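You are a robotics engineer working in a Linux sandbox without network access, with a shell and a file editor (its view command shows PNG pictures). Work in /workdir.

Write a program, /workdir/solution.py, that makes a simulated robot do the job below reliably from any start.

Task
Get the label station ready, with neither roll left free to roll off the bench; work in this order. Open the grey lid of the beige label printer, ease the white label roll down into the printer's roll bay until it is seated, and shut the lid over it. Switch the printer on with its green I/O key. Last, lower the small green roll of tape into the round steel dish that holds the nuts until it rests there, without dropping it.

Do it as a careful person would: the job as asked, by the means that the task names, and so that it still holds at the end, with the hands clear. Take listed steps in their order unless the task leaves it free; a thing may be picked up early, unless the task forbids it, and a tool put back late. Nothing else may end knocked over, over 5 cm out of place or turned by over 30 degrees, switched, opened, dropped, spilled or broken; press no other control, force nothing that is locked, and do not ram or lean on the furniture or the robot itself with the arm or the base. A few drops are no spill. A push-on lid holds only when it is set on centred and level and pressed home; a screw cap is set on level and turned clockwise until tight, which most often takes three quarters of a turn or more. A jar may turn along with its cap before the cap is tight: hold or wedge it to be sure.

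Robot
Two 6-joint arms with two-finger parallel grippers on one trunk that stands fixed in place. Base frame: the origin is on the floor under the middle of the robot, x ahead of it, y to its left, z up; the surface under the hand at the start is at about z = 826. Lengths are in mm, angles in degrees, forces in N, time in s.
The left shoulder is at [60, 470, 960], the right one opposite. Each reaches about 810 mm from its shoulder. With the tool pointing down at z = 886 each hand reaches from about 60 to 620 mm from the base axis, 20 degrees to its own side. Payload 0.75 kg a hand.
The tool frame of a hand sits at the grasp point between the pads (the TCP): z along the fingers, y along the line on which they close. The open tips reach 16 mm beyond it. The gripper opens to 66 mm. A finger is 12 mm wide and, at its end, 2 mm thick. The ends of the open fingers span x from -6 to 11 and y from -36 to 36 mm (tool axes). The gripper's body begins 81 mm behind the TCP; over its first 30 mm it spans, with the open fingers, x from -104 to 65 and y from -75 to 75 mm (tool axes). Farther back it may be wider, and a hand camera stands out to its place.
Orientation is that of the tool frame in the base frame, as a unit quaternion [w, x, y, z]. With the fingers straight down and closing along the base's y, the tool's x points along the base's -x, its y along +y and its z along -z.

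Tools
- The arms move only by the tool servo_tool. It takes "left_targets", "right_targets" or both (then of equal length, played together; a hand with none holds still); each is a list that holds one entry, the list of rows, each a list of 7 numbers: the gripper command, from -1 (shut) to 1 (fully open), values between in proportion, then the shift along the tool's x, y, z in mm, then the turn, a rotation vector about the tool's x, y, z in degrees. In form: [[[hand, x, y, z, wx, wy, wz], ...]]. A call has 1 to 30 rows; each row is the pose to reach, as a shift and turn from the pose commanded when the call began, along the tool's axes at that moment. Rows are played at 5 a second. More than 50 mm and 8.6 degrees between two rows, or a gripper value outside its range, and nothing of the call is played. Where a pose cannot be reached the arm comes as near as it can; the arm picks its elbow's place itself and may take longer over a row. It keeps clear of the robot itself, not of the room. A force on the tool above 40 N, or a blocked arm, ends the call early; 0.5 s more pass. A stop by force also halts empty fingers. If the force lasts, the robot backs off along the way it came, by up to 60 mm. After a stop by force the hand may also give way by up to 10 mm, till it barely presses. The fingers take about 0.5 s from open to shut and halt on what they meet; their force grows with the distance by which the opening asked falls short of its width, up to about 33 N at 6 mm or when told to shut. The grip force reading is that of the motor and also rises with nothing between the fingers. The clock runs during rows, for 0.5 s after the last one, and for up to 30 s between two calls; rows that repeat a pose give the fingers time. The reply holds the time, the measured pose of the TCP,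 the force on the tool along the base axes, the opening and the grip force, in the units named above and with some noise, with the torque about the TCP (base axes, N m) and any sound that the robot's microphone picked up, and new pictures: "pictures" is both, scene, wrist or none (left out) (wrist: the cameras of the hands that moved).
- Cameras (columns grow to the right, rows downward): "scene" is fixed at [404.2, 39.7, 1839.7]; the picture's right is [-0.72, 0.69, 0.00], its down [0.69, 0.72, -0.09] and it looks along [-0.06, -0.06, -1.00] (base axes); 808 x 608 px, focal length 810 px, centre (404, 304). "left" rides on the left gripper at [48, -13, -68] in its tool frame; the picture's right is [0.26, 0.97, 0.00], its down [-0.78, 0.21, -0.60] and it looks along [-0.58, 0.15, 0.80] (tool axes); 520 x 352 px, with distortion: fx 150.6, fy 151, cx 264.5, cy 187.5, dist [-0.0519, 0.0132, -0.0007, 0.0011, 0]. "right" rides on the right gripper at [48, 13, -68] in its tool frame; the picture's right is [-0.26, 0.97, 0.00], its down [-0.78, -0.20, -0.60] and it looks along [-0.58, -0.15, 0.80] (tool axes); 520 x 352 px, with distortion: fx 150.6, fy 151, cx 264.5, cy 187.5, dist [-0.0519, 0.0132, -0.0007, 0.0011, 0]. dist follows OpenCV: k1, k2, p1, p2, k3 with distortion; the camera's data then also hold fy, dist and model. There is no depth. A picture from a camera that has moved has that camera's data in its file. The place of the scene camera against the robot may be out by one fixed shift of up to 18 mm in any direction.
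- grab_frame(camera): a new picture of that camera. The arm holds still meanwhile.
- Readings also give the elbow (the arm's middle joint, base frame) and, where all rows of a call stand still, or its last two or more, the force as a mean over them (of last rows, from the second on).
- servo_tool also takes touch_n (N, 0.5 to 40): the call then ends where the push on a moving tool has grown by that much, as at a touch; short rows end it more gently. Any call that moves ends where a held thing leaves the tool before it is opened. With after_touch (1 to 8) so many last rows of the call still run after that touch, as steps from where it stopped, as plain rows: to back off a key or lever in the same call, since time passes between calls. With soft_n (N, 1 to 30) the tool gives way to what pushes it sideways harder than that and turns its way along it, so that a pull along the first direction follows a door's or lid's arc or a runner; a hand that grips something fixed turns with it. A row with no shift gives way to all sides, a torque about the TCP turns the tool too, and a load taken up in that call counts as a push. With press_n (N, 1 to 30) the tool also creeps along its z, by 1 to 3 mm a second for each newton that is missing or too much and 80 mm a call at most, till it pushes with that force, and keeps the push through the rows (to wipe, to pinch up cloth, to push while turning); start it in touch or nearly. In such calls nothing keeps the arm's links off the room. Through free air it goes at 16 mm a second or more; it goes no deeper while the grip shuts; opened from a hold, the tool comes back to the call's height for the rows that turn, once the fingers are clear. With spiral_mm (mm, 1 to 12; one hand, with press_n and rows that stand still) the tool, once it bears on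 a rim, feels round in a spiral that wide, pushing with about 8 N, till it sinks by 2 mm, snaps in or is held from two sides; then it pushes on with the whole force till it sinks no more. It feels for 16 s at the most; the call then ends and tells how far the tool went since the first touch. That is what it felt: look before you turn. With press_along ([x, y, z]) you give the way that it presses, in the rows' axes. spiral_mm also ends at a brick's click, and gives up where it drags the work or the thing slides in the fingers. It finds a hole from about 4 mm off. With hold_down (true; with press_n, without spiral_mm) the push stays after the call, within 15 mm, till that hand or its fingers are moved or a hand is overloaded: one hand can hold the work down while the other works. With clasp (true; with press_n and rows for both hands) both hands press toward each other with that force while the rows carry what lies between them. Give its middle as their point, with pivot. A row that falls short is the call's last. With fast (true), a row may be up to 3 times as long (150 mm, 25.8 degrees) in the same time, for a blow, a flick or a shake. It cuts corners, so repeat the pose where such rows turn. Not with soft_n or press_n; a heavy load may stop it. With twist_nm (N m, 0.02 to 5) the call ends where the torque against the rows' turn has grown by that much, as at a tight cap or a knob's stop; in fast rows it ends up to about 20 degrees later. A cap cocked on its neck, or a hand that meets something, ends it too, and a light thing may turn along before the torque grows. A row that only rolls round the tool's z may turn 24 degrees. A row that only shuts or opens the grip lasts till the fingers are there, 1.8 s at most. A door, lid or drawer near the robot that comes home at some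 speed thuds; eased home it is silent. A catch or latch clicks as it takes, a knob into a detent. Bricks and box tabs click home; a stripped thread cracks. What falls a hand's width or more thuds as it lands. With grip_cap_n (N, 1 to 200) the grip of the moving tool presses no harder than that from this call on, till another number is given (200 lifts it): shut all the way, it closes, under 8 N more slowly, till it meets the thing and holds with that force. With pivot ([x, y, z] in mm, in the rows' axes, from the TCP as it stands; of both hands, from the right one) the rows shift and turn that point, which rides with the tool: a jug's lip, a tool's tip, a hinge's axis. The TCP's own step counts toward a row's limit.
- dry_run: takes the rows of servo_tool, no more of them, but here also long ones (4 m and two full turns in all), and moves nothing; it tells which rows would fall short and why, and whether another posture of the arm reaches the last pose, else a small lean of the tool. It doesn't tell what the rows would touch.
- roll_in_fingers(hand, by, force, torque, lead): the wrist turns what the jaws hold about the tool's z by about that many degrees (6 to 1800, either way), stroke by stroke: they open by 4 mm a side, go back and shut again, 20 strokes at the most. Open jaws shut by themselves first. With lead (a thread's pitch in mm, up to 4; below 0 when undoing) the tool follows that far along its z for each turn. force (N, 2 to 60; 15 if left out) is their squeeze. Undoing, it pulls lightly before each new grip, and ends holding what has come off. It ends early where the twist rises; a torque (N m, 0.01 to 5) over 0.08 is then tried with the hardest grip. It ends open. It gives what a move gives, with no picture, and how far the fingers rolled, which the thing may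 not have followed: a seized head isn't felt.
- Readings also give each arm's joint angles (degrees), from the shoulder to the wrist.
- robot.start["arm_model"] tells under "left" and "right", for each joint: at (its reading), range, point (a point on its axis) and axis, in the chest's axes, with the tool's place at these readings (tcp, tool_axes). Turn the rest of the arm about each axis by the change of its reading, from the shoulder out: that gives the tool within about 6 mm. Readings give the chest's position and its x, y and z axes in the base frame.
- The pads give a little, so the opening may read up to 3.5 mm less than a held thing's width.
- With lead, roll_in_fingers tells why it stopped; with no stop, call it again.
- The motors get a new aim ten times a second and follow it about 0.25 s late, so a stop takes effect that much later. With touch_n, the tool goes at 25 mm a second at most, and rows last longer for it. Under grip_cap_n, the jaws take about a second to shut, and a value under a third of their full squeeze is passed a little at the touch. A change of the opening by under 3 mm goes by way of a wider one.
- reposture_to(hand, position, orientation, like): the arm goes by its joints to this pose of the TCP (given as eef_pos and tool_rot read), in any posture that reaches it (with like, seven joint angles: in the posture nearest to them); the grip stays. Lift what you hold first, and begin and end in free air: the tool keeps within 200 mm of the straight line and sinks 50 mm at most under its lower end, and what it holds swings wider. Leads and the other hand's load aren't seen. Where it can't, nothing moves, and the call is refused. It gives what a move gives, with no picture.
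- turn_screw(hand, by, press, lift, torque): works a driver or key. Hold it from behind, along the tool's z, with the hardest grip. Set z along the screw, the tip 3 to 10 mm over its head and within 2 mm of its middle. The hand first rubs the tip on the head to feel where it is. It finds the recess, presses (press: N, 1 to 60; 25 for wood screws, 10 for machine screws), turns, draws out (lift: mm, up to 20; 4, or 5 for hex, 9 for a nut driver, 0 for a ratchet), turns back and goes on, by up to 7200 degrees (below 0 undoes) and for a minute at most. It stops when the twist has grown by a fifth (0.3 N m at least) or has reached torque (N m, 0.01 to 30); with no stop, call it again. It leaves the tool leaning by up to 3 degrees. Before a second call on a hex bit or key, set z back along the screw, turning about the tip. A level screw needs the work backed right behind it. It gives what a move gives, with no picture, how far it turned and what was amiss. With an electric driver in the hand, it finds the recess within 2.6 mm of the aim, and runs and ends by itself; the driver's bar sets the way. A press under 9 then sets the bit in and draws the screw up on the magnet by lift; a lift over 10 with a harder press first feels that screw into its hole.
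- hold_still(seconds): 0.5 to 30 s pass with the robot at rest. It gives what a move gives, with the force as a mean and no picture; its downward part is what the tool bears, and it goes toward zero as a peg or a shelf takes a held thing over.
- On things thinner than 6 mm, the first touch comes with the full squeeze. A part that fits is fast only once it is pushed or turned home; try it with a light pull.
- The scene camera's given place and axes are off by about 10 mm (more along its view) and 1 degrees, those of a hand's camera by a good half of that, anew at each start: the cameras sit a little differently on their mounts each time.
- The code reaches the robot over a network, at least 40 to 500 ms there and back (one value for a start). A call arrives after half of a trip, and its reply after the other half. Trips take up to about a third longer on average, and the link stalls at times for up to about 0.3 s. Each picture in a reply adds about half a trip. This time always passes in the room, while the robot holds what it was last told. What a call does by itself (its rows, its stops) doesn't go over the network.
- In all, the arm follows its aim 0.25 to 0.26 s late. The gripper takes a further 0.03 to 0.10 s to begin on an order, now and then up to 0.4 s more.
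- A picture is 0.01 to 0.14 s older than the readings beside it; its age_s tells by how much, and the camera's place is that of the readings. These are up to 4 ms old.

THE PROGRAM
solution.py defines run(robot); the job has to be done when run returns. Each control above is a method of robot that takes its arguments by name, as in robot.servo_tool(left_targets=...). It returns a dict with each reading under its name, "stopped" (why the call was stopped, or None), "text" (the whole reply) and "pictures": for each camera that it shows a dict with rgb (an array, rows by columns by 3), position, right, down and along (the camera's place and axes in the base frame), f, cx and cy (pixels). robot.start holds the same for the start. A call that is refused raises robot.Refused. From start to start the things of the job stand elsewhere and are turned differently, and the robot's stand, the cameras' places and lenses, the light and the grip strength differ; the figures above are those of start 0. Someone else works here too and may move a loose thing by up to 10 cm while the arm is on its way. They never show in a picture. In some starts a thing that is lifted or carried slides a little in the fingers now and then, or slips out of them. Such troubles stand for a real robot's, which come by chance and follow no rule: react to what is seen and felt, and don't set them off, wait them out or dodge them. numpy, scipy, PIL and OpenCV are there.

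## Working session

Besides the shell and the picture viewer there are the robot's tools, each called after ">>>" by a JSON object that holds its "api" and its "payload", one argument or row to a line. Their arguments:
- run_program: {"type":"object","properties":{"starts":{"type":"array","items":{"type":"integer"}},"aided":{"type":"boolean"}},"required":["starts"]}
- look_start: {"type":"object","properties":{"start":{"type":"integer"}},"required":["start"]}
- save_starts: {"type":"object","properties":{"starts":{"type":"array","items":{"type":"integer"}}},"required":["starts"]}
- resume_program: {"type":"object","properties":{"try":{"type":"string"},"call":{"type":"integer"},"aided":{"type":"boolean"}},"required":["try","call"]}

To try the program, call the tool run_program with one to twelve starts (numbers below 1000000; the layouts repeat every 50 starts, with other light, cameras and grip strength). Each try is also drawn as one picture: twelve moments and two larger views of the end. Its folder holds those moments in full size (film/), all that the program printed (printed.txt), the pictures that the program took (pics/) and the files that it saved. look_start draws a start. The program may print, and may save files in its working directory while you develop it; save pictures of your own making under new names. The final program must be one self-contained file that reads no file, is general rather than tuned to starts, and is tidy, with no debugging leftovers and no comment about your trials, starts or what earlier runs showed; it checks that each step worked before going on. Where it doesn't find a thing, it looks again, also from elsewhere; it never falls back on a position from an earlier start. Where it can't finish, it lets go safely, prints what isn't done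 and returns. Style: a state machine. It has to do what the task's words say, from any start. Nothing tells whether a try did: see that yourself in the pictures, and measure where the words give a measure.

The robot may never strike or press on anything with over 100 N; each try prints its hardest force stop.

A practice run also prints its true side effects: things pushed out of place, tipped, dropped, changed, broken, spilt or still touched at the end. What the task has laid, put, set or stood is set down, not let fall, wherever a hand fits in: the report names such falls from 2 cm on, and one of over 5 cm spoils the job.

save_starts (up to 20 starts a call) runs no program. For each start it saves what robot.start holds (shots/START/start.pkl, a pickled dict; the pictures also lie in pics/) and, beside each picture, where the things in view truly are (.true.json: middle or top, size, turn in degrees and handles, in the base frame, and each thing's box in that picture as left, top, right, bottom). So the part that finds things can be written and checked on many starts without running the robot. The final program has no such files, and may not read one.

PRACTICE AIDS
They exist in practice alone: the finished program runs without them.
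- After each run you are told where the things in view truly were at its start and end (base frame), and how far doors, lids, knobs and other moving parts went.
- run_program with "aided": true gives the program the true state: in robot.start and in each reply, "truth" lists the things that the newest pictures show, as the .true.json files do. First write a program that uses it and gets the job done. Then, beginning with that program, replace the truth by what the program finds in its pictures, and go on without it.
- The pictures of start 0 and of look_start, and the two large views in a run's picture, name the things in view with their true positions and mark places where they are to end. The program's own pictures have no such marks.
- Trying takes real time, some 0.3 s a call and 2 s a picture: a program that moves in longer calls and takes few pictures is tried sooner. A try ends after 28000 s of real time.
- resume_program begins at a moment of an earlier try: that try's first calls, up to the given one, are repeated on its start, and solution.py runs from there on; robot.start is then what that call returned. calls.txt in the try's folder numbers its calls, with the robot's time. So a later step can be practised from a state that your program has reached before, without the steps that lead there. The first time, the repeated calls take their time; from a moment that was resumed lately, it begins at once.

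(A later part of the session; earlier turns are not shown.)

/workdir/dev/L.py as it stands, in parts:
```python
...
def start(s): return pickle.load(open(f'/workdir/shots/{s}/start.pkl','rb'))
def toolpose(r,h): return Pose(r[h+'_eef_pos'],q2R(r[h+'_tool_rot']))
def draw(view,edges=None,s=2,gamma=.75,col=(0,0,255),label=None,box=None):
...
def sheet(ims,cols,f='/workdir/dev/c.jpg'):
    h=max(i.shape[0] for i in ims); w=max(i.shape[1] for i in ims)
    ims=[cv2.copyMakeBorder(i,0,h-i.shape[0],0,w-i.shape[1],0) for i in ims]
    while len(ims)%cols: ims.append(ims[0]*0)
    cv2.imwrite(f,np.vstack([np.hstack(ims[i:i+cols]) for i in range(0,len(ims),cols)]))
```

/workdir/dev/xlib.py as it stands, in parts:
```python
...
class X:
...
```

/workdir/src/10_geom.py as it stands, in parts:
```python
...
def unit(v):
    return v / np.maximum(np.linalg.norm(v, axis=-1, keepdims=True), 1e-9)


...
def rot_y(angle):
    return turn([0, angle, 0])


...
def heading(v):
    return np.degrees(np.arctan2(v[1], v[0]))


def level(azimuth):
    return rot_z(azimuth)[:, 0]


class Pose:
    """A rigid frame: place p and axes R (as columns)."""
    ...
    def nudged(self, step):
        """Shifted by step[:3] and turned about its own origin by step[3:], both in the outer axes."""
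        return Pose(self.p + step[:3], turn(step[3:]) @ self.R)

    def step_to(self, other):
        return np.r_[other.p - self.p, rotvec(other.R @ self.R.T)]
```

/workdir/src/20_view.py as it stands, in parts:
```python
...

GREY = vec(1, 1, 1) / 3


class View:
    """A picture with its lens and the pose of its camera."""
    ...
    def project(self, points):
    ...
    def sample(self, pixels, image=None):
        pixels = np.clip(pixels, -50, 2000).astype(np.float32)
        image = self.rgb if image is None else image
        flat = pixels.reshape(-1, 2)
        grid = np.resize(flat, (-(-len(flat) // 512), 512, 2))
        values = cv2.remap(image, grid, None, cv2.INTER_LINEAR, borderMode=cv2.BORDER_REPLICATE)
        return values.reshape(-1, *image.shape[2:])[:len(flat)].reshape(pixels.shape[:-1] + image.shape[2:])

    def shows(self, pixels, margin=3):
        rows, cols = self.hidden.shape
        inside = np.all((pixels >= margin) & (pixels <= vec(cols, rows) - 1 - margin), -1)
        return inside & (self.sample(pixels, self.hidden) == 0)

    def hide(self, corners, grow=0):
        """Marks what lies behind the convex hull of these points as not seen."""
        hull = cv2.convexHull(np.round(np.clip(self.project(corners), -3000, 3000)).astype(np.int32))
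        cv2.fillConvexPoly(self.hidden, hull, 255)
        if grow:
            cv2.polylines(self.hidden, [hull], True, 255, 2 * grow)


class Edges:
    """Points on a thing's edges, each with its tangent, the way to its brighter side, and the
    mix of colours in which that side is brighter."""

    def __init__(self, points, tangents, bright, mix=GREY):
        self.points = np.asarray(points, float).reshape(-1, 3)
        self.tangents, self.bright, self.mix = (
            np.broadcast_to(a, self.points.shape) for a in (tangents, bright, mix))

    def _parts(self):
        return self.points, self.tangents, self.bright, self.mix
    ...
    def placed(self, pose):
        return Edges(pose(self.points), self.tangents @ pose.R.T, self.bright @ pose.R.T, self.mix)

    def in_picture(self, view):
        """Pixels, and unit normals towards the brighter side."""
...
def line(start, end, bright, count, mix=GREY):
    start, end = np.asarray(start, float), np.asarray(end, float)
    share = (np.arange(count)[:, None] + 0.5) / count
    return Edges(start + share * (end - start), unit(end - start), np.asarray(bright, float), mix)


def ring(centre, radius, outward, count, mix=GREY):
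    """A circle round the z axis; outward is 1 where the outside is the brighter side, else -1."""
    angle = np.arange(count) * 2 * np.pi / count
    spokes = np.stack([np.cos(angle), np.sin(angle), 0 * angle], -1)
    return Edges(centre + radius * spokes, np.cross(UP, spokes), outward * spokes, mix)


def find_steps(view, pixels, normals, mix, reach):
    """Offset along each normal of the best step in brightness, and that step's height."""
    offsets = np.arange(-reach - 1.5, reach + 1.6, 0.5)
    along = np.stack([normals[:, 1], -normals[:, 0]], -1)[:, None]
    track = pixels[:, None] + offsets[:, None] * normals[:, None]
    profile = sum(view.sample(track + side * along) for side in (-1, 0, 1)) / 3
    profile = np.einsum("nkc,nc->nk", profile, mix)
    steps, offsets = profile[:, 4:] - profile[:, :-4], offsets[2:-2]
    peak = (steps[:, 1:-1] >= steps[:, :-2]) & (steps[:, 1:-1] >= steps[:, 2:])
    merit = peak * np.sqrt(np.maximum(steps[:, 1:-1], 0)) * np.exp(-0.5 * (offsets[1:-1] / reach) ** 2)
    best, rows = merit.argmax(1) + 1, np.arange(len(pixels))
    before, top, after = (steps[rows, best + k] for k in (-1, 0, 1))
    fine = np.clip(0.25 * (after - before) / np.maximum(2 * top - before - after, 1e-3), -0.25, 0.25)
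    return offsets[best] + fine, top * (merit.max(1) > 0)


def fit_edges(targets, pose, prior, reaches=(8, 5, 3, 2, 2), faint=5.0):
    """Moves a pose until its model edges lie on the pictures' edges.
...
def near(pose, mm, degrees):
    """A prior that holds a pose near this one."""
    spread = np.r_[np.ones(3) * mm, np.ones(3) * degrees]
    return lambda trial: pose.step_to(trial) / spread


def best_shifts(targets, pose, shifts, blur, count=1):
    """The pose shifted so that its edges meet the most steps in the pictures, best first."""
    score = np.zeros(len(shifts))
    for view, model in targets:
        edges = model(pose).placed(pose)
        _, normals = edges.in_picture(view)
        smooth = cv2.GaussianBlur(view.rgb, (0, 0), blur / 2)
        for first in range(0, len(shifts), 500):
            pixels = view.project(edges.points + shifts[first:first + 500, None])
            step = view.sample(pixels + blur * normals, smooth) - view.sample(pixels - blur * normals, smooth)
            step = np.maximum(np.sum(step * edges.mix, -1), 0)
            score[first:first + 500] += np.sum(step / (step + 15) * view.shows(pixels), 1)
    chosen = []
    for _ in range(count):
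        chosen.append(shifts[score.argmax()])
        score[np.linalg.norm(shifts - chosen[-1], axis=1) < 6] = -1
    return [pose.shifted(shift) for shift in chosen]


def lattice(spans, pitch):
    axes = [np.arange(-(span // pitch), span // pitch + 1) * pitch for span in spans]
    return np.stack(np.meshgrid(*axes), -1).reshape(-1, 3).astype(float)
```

```bash
cd /workdir && cat > dev/fing2.py <<'E'
exec(open('dev/L.py').read())
from scipy.optimize import least_squares
def tview(r,h):
    v=View(r['pictures'][h]); v.pose=toolpose(r,h).inv()@v.pose; return v
def fingers(m,gap):
    e=NO_EDGES
    for s in (-1,1):
        g=gap/2; N=vec(m[0],s*(g+m[3]),m[2]); F=vec(m[1],s*(g+m[4]),m[2])
        e=e+line(N,vec(m[5],s*(g+m[6]),-17),(1,0,.3),20)+line(F,vec(m[7],s*(g+m[8]),-35),(-1,0,.3),24)+line(N*[1,0,1]+F*[0,1,0],F,(0,0,1),6)[1:5]
    return e
m=np.array([4.77,-4.54,15.98,0.92,0.62,10.4,18.6,-25.73,6.99])
log=pickle.load(open('runs/008_start7/log.pkl','rb')); G=[r for t,r in log if t=='gap'][:3]
groups=[(f'7m{h}',[(tview(r,h),r[h+'_finger_gap']) for r in G]) for h in ('left','right')]
for s in range(20):
    if s!=7:
        for h in ('left','right'): r=start(s); groups.append((f'{s}{h}',[(tview(r,h),r[h+'_finger_gap'])]))
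def fit(grp,m):
    T=[(v,(lambda p,e=fingers(m,g):e)) for v,g in grp]
    best=None
    for p in best_shifts(T,Pose(),lattice((12,12,12),1.5),2.5,3):
        f=fit_edges(T,p,near(Pose(),6,.6),(6,4,3,2,2),3)
        if best is None or f[1]>best[1]: best=f
    return best
F=[fit(g,m) for n,g in groups]
for it in range(3):
    obs=[]; use=[i for i,f in enumerate(F) if f[1]>.6*f[2]]
    for k,i in enumerate(use):
        for v,g in groups[i][1]:
            e=fingers(m,g).placed(F[i][0]); px,n=e.in_picture(v); o,hh=find_steps(v,px,n,e.mix,2); ok=v.shows(px)&(hh>10)
            obs.append((k,v,g,px+o[:,None]*n,n,ok))
    def res(x):
        mm=x[:9]; X=x[9:].reshape(-1,6); out=[(X/[4,4,4,.5,.5,.5]).ravel()*.5]
        for k,v,g,f,n,ok in obs: out.append(np.sum((v.project(Pose().nudged(X[k])(fingers(mm,g).points))-f)*n,1)[ok]*.5)
        return np.concatenate(out)
    r=least_squares(res,np.r_[m,np.concatenate([Pose().step_to(F[i][0]) for i in use])],loss='soft_l1',max_nfev=8); m=r.x[:9]; X=r.x[9:].reshape(-1,6)
    print(len(use),m,np.std(r.fun)*2,X.mean(0),X.std(0),np.abs(X).max(0))
    F=[fit(g,m) for n,g in groups]
print([(n,f[1],f[2]) for (n,g),f in zip(groups,F)])
order=np.argsort([f[1]/f[2] for f in F])
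sheet([draw(groups[i][1][0][0],fingers(m,66).placed(F[i][0]),1,.6,label=groups[i][0],box=(0,100,520,352)) for i in order[:6]],3)
E
time python3 dev/fing2.py
```

```text
39 [  8.17  -0.96  14.34   2.58   0.03  15.22  15.38 -18.91   4.96] 0.45405422576048354 [-0.15  0.21 -0.08 -0.01 -0.   -0.11] [4.58 4.13 6.36 0.29 0.28 0.55] [13.27  8.98 12.07  0.69  0.68  2.04]
38 [  7.83  -1.39  14.29   3.17   0.03  15.03  15.07 -18.84   4.76] 0.4135724784671086 [-0.11  0.17 -0.02 -0.03  0.   -0.17] [4.48 3.94 6.12 0.26 0.24 0.42] [12.96  8.74 12.    0.64  0.58  1.56]
37 [  7.82  -1.47  14.18   3.18   0.03  14.91  15.07 -18.88   4.75] 0.39840041885822897 [-0.1   0.16  0.   -0.01 -0.   -0.2 ] [4.47 3.98 6.2  0.25 0.23 0.3 ] [12.92  8.72 12.04  0.66  0.63  0.8 ]
[('7mleft', 258, 288), ('7mright', 282, 288), ('0left', 89, 96), ('0right', 96, 96), ('1left', 88, 96), ('1right', 89, 96), ('2left', 85, 96), ('2right', 79, 96), ('3left', 78, 96), ('3right', 79, 96), ('4left', 85, 96), ('4right', 75, 96), ('5left', 70, 96), ('5right', 59, 96), ('6left', 73, 96), ('6right', 71, 96), ('8left', 88, 96), ('8right', 83, 96), ('9left', 55, 96), ('9right', 76, 96), ('10left', 92, 96), ('10right', 87, 96), ('11left', 89, 96), ('11right', 80, 96), ('12left', 83, 96), ('12right', 71, 96), ('13left', 82, 96), ('13right', 53, 96), ('14left', 77, 96), ('14right', 52, 96), ('15left', 85, 96), ('15right', 76, 96), ('16left', 91, 96), ('16right', 88, 96), ('17left', 77, 96), ('17right', 90, 96), ('18left', 79, 96), ('18right', 77, 96), ('19left', 80, 96), ('19right', 73, 96)]
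real	1m2.466s
user	1m5.261s
sys	0m0.316s
```

View /workdir/dev/c.jpg

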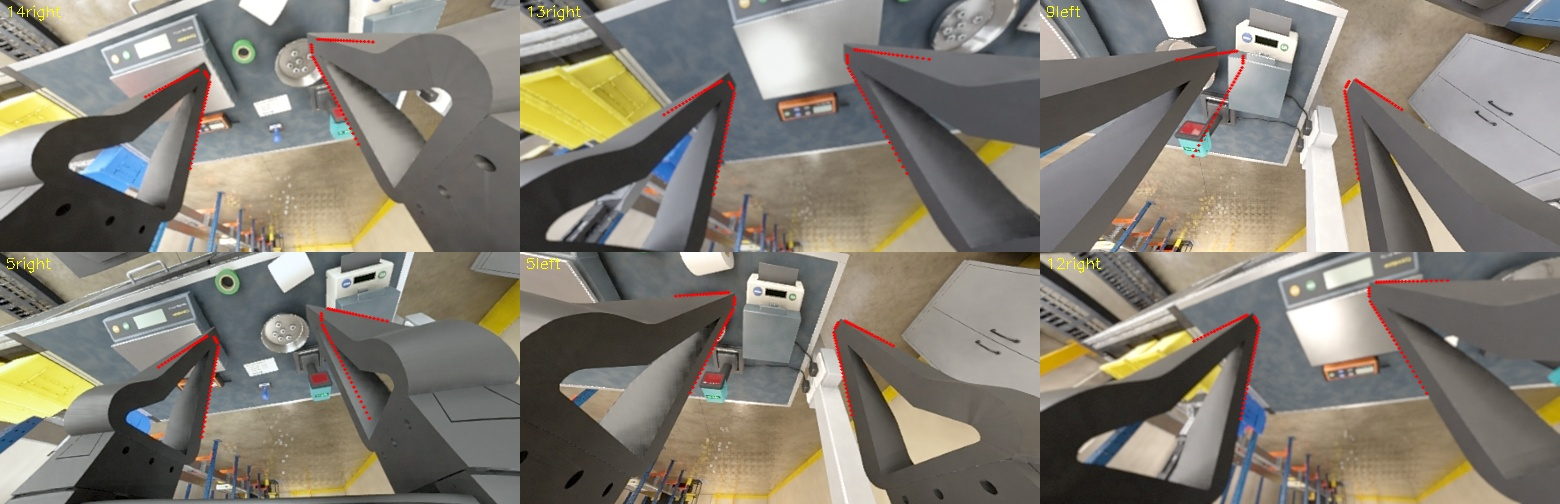

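```bash
cd /workdir && python3 - <<'E'
s=open('src/20_view.py').read()
s=s.replace('''GREY = vec(1, 1, 1) / 3
''','''GREY = vec(1, 1, 1) / 3
ANY = vec(0, 0, 0)
''')
s=s.replace('''mix of colours in which that side is brighter."""''','''mix of colours in which that side is brighter (ANY: whatever change of colour)."""''')
s=s.replace('''def find_steps(view''','''def contrast(change, mix):
    return np.where(mix.any(-1), np.sum(change * mix, -1), np.linalg.norm(change, axis=-1) / np.sqrt(3))


def find_steps(view''')
s=s.replace('''    profile = np.einsum("nkc,nc->nk", profile, mix)
    steps, offsets = profile[:, 4:] - profile[:, :-4], offsets[2:-2]''','''    steps, offsets = contrast(profile[:, 4:] - profile[:, :-4], mix[:, None]), offsets[2:-2]''')
s=s.replace("step = np.maximum(np.sum(step * edges.mix, -1), 0)","step = np.maximum(contrast(step, edges.mix), 0)")
open('src/20_view.py','w').write(s)
s=open('dev/fing2.py').read()
a=s.index('for it in range(3)')
s=s[:a].replace("m=np.array([4.77,-4.54,15.98,0.92,0.62,10.4,18.6,-25.73,6.99])","m=np.array([7.82,-1.47,14.18,3.18,0.03,14.91,15.07,-18.88,4.75])").replace("lattice((12,12,12),1.5)","lattice((18,16,22),2)")
s+='''
pickle.dump([(f[0].p,f[0].R,f[1]/f[2]) for f in F],open('dev/mounts.pkl','wb'))
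acc=0;acc2=0;n=0;S=8
Xg,Zg=np.meshgrid(np.arange(-40,40,1/S),np.arange(25,-65,-1/S))
for (nm,grp),f in zip(groups,F):
    if f[1]<.75*f[2]: continue
    for v,g in grp[:1]:
        s=1 if 'left' in nm else -1
        for s in (-1,1):
            P=np.stack([Xg,s*(g/2+(14.18-Zg)*4.72/49.18),Zg],-1); px=v.project(f[0](P)); im=v.sample(px); ok=v.shows(px)
            gr=np.sqrt((cv2.Sobel(im,-1,1,0,ksize=5)**2+cv2.Sobel(im,-1,0,1,ksize=5)**2).sum(-1))
            acc=acc+gr/(gr+150)*ok; n=n+ok
o=np.clip(acc/np.maximum(n,1)*330,0,255).astype(np.uint8); o=cv2.cvtColor(o,cv2.COLOR_GRAY2BGR)
for t in range(-40,40,10): cv2.putText(o,str(t),((t+40)*S,24),0,.4,(0,255,255)); cv2.line(o,((t+40)*S,0),((t+40)*S,720),(0,90,90))
for t in range(20,-65,-10): cv2.putText(o,str(t),(12,(25-t)*S),0,.4,(0,255,255)); cv2.line(o,(0,(25-t)*S),(640,(25-t)*S),(0,90,90))
cv2.imwrite('dev/c.jpg',o); print([(n,round(f[1]/f[2],2),f[0].p.round()) for (n,g),f in zip(groups,F) if f[1]<.75*f[2]])
'''
open('dev/fing3.py','w').write(s)
E
time python3 dev/fing3.py
```

```text
[('5left', 0.73, array([3., 0., 2.])), ('5right', 0.61, array([-3.,  0., -6.])), ('6right', 0.74, array([-2.,  4.,  2.])), ('12right', 0.74, array([ 9.,  6., -3.])), ('13right', 0.68, array([ 4.,  2., -6.])), ('14right', 0.55, array([ 7., -3.,  0.]))]
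real	0m9.394s
user	0m9.427s
sys	0m0.287s
```

View /workdir/dev/c.jpg

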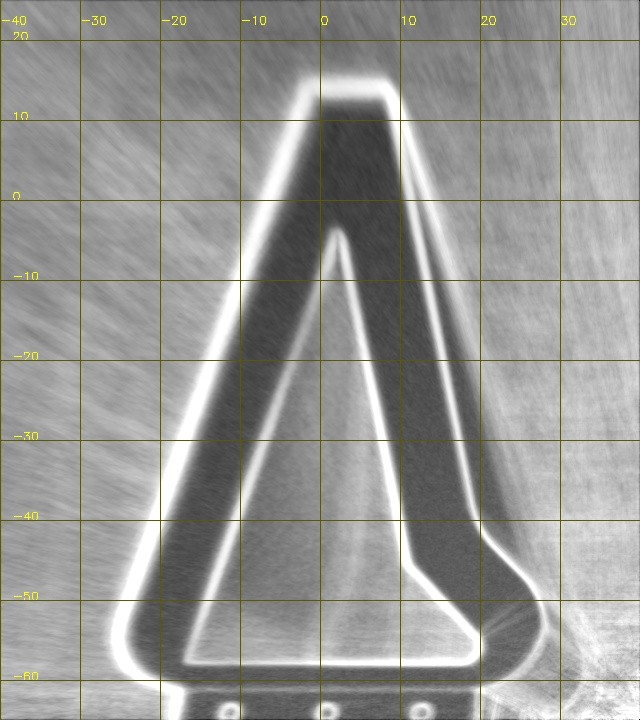

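```bash
cd /workdir
cat > src/30_models.py <<'E'
# ---------------------------------------------------------------- shapes of the hand and the things (mm)

BENCH_Z = 826.0

TIP_X, TIP_Z, TOE_IN = 3.0, 15.5, 0.096
FINGER_FACE_LINES = [((-1.5, 15.5), (-24.2, -48.7), 24), ((-0.5, 15.5), (7.3, 15.5), 4),
                     ((10.8, 1.3), (19.0, -37.7), 8), ((0.5, -7.0), (-16.8, -56.2), 8),
                     ((3.2, -7.0), (11.0, -43.7), 8), ((11.0, -43.7), (19.8, -53.2), 4),
                     ((-16.0, -56.5), (18.0, -56.5), 8)]


def finger_edges(gap):
    edges = NO_EDGES
    for side in (-1, 1):
        for start, end, count in FINGER_FACE_LINES:
            ends = [(x, side * (gap / 2 + TOE_IN * (TIP_Z - z)), z) for x, z in (start, end)]
            edges += line(*ends, UP, count, ANY)
        edges += line((7.8, side * (gap / 2 + 3.2), TIP_Z), (14.9, side * (gap / 2 + 15.1), -15.7), UP, 18, ANY)
    return edges


def finger_hulls(gap):
    """Corner points of convex pieces that together cover the fingers, in the tool frame."""
    sections = [(TIP_Z, -1.5, 8.0, 3.2), (-16, -12.7, 15, 15.2), (-39, -21, 19.5, 22), (-46, -23.5, 26.5, 24),
                (-53, -25.5, 29, 26), (-66, -24, 27, 28)]
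    rings = [[[(x, side * (gap / 2 + y), z) for x in (far, near_x) for y in (TOE_IN * (TIP_Z - z), back)]
              for z, far, near_x, back in sections] for side in (-1, 1)]
    return [np.array(a + b) for finger in rings for a, b in zip(finger, finger[1:])]


class Block:
    """A box with rounded edges, evenly shaded from 0 (black) to 1 (white); a shade of None marks
    one that only hides things."""

    def __init__(self, x, y, z, shade, rounding=0.0, pose=Pose()):
        self.low, self.high = np.array([x, y, z], float).T
        self.shade, self.rounding, self.pose = shade, rounding, pose

    def hits(self, eye, rays):
        """How far along each ray the box begins; infinite for a miss."""
        origin, rays = self.pose.inv()(eye), rays @ self.pose.R + 1e-9
        ends = np.array([(self.low - origin) / rays, (self.high - origin) / rays])
        enter, leave = ends.min(0).max(1), ends.max(0).min(1)
        return np.where((enter < leave) & (enter > 0), enter, np.inf)

    def distance(self, points):
        local = self.pose.inv()(points)
        return np.linalg.norm(np.maximum(np.maximum(self.low - local, local - self.high), 0), axis=-1)

    def outline(self, eye, pitch):
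        """Its silhouette from this eye, with the outward side as the bright one; also the points
        of the unrounded box that belong to it."""
        eye, edges, sharp = self.pose.inv()(eye), NO_EDGES, [np.zeros((0, 3))]
        bounds, axes = np.array([self.low, self.high]), np.eye(3)
        facing = np.array([eye < self.low, eye > self.high])
        for along, (a, b) in enumerate(((1, 2), (0, 2), (0, 1))):
            count = int((self.high - self.low)[along] // pitch)
            for i, j in ((0, 0), (0, 1), (1, 0), (1, 1)):
                if count == 0 or facing[i, a] == facing[j, b]:
                    continue
                ends = np.array([self.low + self.rounding, self.high - self.rounding])
                ends[:, a], ends[:, b] = bounds[i, a], bounds[j, b]
                corner = (2 * i - 1) * axes[a] + (2 * j - 1) * axes[b]
                out = unit(np.cross(axes[along], ends[0] - eye))
                out *= np.sign(out @ corner)
                sharp.append(line(*ends, out, count).points)
                edges += line(*(ends + self.rounding * (out - corner)), out, count)
        return edges.placed(self.pose), self.pose(np.vstack(sharp))


def unblocked(edges, eye, blocks):
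    if not len(edges) or not blocks:
        return edges
    reach = np.linalg.norm(edges.points - eye, axis=1)
    return edges[np.min([b.hits(eye, unit(edges.points - eye)) for b in blocks], 0) > reach - 3]


def block_edges(blocks, eye, pitch, ground=0.2):
    """The visible silhouette edges of a group of blocks that part two different shades."""
    edges = NO_EDGES
    shades = np.array([np.nan if b.shade is None else b.shade for b in blocks] + [ground])
    for block in blocks:
        if block.shade is None:
            continue
        outline, sharp = block.outline(eye, pitch)
        rays = unit(sharp + 0.3 * outline.bright - eye)
        depths = np.array([b.hits(eye, rays) for b in blocks] + [np.full(len(rays), 1e9)])
        beyond = shades[depths.argmin(0)] - block.shade
        keep = (depths.min(0) > np.linalg.norm(sharp - eye, axis=1) - 3) & (np.abs(beyond) > 0.02)
        mix = np.where(np.abs(beyond[:, None]) > 0.3, GREY, ANY)
        edges += Edges(outline.points, outline.tangents, outline.bright * np.sign(beyond)[:, None], mix)[keep]
    return edges


# The printer's frame lies midway between its two keys, level with their tops: x back, y left, z up.
PANEL_Z = 903.0
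POWER_KEY, PRINT_KEY = vec(0, 40, 0), vec(0, -40, 0)
HINGE = vec(180, 0, 0)
BAY_X, BAY_HALF_WIDTH, BAY_FLOOR = 103.0, 47.0, -65.0
M = dict(top=-1., front=-20., back=180., half=65., bottom=-72., r=4., bx0=49., bx1=157., bw=47., d0=-9., d1=9., dw=25.,
         p0=40., p1=50., pw=44., pz=2., l0=34., l1=178., lw=64., lz0=0., lz1=50., t0=17., tw=30., tz0=26., tz1=34., rg=9., rb=11.,
         s0=-25., s1=-18., sw=44., y0=-56., yw=45., yz0=-36., yz1=-33., hz=0., floor=-65.)


def lid_pose(angle):
    """Carries points of the shut lid to where they are at this opening."""
    return Pose(HINGE, rot_y(angle)) @ Pose(-HINGE)


def body_blocks():
    m = M
    z, y = (m['bottom'], m['top']), (-m['half'], m['half'])
    return [Block((m['front'], m['bx0']), y, z, 0.9, m['r']), Block((m['bx1'], m['back']), y, z, 0.9, m['r']),
            Block((m['bx0'], m['bx1']), (m['bw'], y[1]), z, 0.9, m['r']), Block((m['bx0'], m['bx1']), (y[0], -m['bw']), z, 0.9, m['r']),
            Block((m['bx0'], m['bx1']), (-m['bw'], m['bw']), (-70, m['floor']), 0.2),
            Block((m['d0'], m['d1']), (-m['dw'], m['dw']), (m['top'] - 1, m['top'] + 0.3), 0.05),
            Block((m['p0'], m['p1']), (-m['pw'], m['pw']), (m['pz'] - 10, m['pz']), 0.1, 4.9),
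            Block((m['front'] - 1, -19), (-m['sw'], m['sw']), (m['s0'], m['s1']), 0.05),
            Block((m['y0'], m['front']), (-m['yw'], m['yw']), (m['yz0'], m['yz1']), None)]


def lid_blocks(angle):
    m, pose = M, lid_pose(angle)
    return [Block((m['l0'], m['l1']), (-m['lw'], m['lw']), (m['lz0'], m['lz1']), 0.35, 1.0, pose),
            Block((m['t0'], m['l0']), (-m['tw'], m['tw']), (m['tz0'], m['tz1']), 0.4, 2.0, pose)]


def printer_edges(eye, lid_angle):
    blocks = body_blocks() + lid_blocks(lid_angle)
    keys = ring(POWER_KEY, M['rg'], 1, 16, vec(0.7, 0, 0.3)) + ring(PRINT_KEY, M['rb'], 1, 16, vec(0.7, 0.3, 0))
    return block_edges(blocks, eye, 5.0) + (unblocked(keys, eye, blocks) if eye[2] > 5 else NO_EDGES)


# The label roll's frame lies in its middle, with z along its axis.
ROLL_RADIUS, ROLL_HALF, CORE_RADIUS, CORE_RING = 38.0, 40.0, 12.5, 14.0


def cylinder_edges(eye, radius, half, count, mix=GREY):
    """The silhouette of a cylinder round z that is brighter than what is round it."""
    edges = NO_EDGES
    for end in (-1, 1):
        rim = ring(vec(0, 0, end * half), radius, 1, count)
        side_seen = np.sum((eye - rim.points) * rim.bright, 1) > 0
        inward = -rim.bright if end * eye[2] > half else -end * UP
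        edges += Edges(rim.points, rim.tangents, inward, mix)[side_seen != (end * eye[2] > half)]
    off_axis = np.hypot(eye[0], eye[1])
    if off_axis > radius + 1:
        for side in (-1, 1):
            spoke = level(heading(eye) + side * np.degrees(np.arccos(radius / off_axis)))
            steps = max(int(count * half / (np.pi * radius)), 1)
            edges += line(radius * spoke - half * UP, radius * spoke + half * UP, -spoke, steps, mix)
    return edges


def roll_edges(eye):
    edges = cylinder_edges(eye, ROLL_RADIUS, ROLL_HALF, 48)
    if abs(eye[2]) - ROLL_HALF > 0.15 * np.linalg.norm(eye):
        edges += ring(vec(0, 0, np.sign(eye[2]) * ROLL_HALF), CORE_RING, 1, 20, vec(0, 0.3, 0.7))
    return edges


def seen_from(view, model, *args):
    """A target for fit_edges, from a model that takes the eye's place in the thing's frame."""
    return view, lambda pose: model(pose.inv()(view.pose.p), *args)


def calibrate_mount(shots):
    """The correction to a hand camera's given pose, in the tool frame, from the fingers' edges.

    shots holds (view in the tool frame, finger gap). Returns it with the share of points that fit."""
    targets = [(view, lambda pose, edges=finger_edges(gap): edges) for view, gap in shots]
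    starts = best_shifts(targets, Pose(), lattice((16, 16, 22), 2), 2.5, 4)
    fits = [fit_edges(targets, pose, near(Pose(), 6, 0.5), (6, 4, 3, 2, 2), 3) for pose in starts]
    pose, fitting, tried = max(fits, key=lambda fit: fit[1])
    return pose.inv(), fitting / max(tried, 1)


E
cat >> dev/L.py <<'E'
def tview(r,h):
    v=View(r['pictures'][h]); v.pose=toolpose(r,h).inv()@v.pose; return v
def wview(r,h,mount):
    v=tview(r,h); t=toolpose(r,h); v.pose=t@mount@v.pose
    for hull in finger_hulls(r[h+'_finger_gap']): v.hide(t(hull),3)
    return v
E
cat > dev/fing4.py <<'E'
exec(open('dev/L.py').read())
import time
out=[];res=[]
for s in range(20):
    r=start(s)
    for h in ('left','right'):
        t0=time.time(); m,q=calibrate_mount([(tview(r,h),r[h+'_finger_gap'])]); res.append((q,s,h,m))
print(time.time()-t0,[round(r[0],2) for r in res]); print(np.mean([r[3].p for r in res],0))
res.sort(key=lambda r:r[0])
for q,s,h,m in res[:6]:
    r=start(s); out.append(draw(wview(r,h,m),finger_edges(66).placed(toolpose(r,h)),1,.6,label=(s,h,round(q,2)),box=(0,100,520,352)))
sheet(out,3)
E
python3 dev/fing4.py
```

```text
0.22951245307922363 [0.86, 0.93, 0.95, 0.89, 0.9, 0.95, 0.87, 0.88, 0.87, 0.85, 0.9, 0.94, 0.9, 0.89, 0.88, 0.91, 0.82, 0.88, 0.92, 0.95, 0.84, 0.86, 0.89, 0.89, 0.88, 0.87, 0.93, 0.92, 0.92, 0.89, 0.85, 0.86, 0.85, 0.87, 0.86, 0.91, 0.91, 0.89, 0.96, 0.88]
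[-0.33  0.25  1.31]
```

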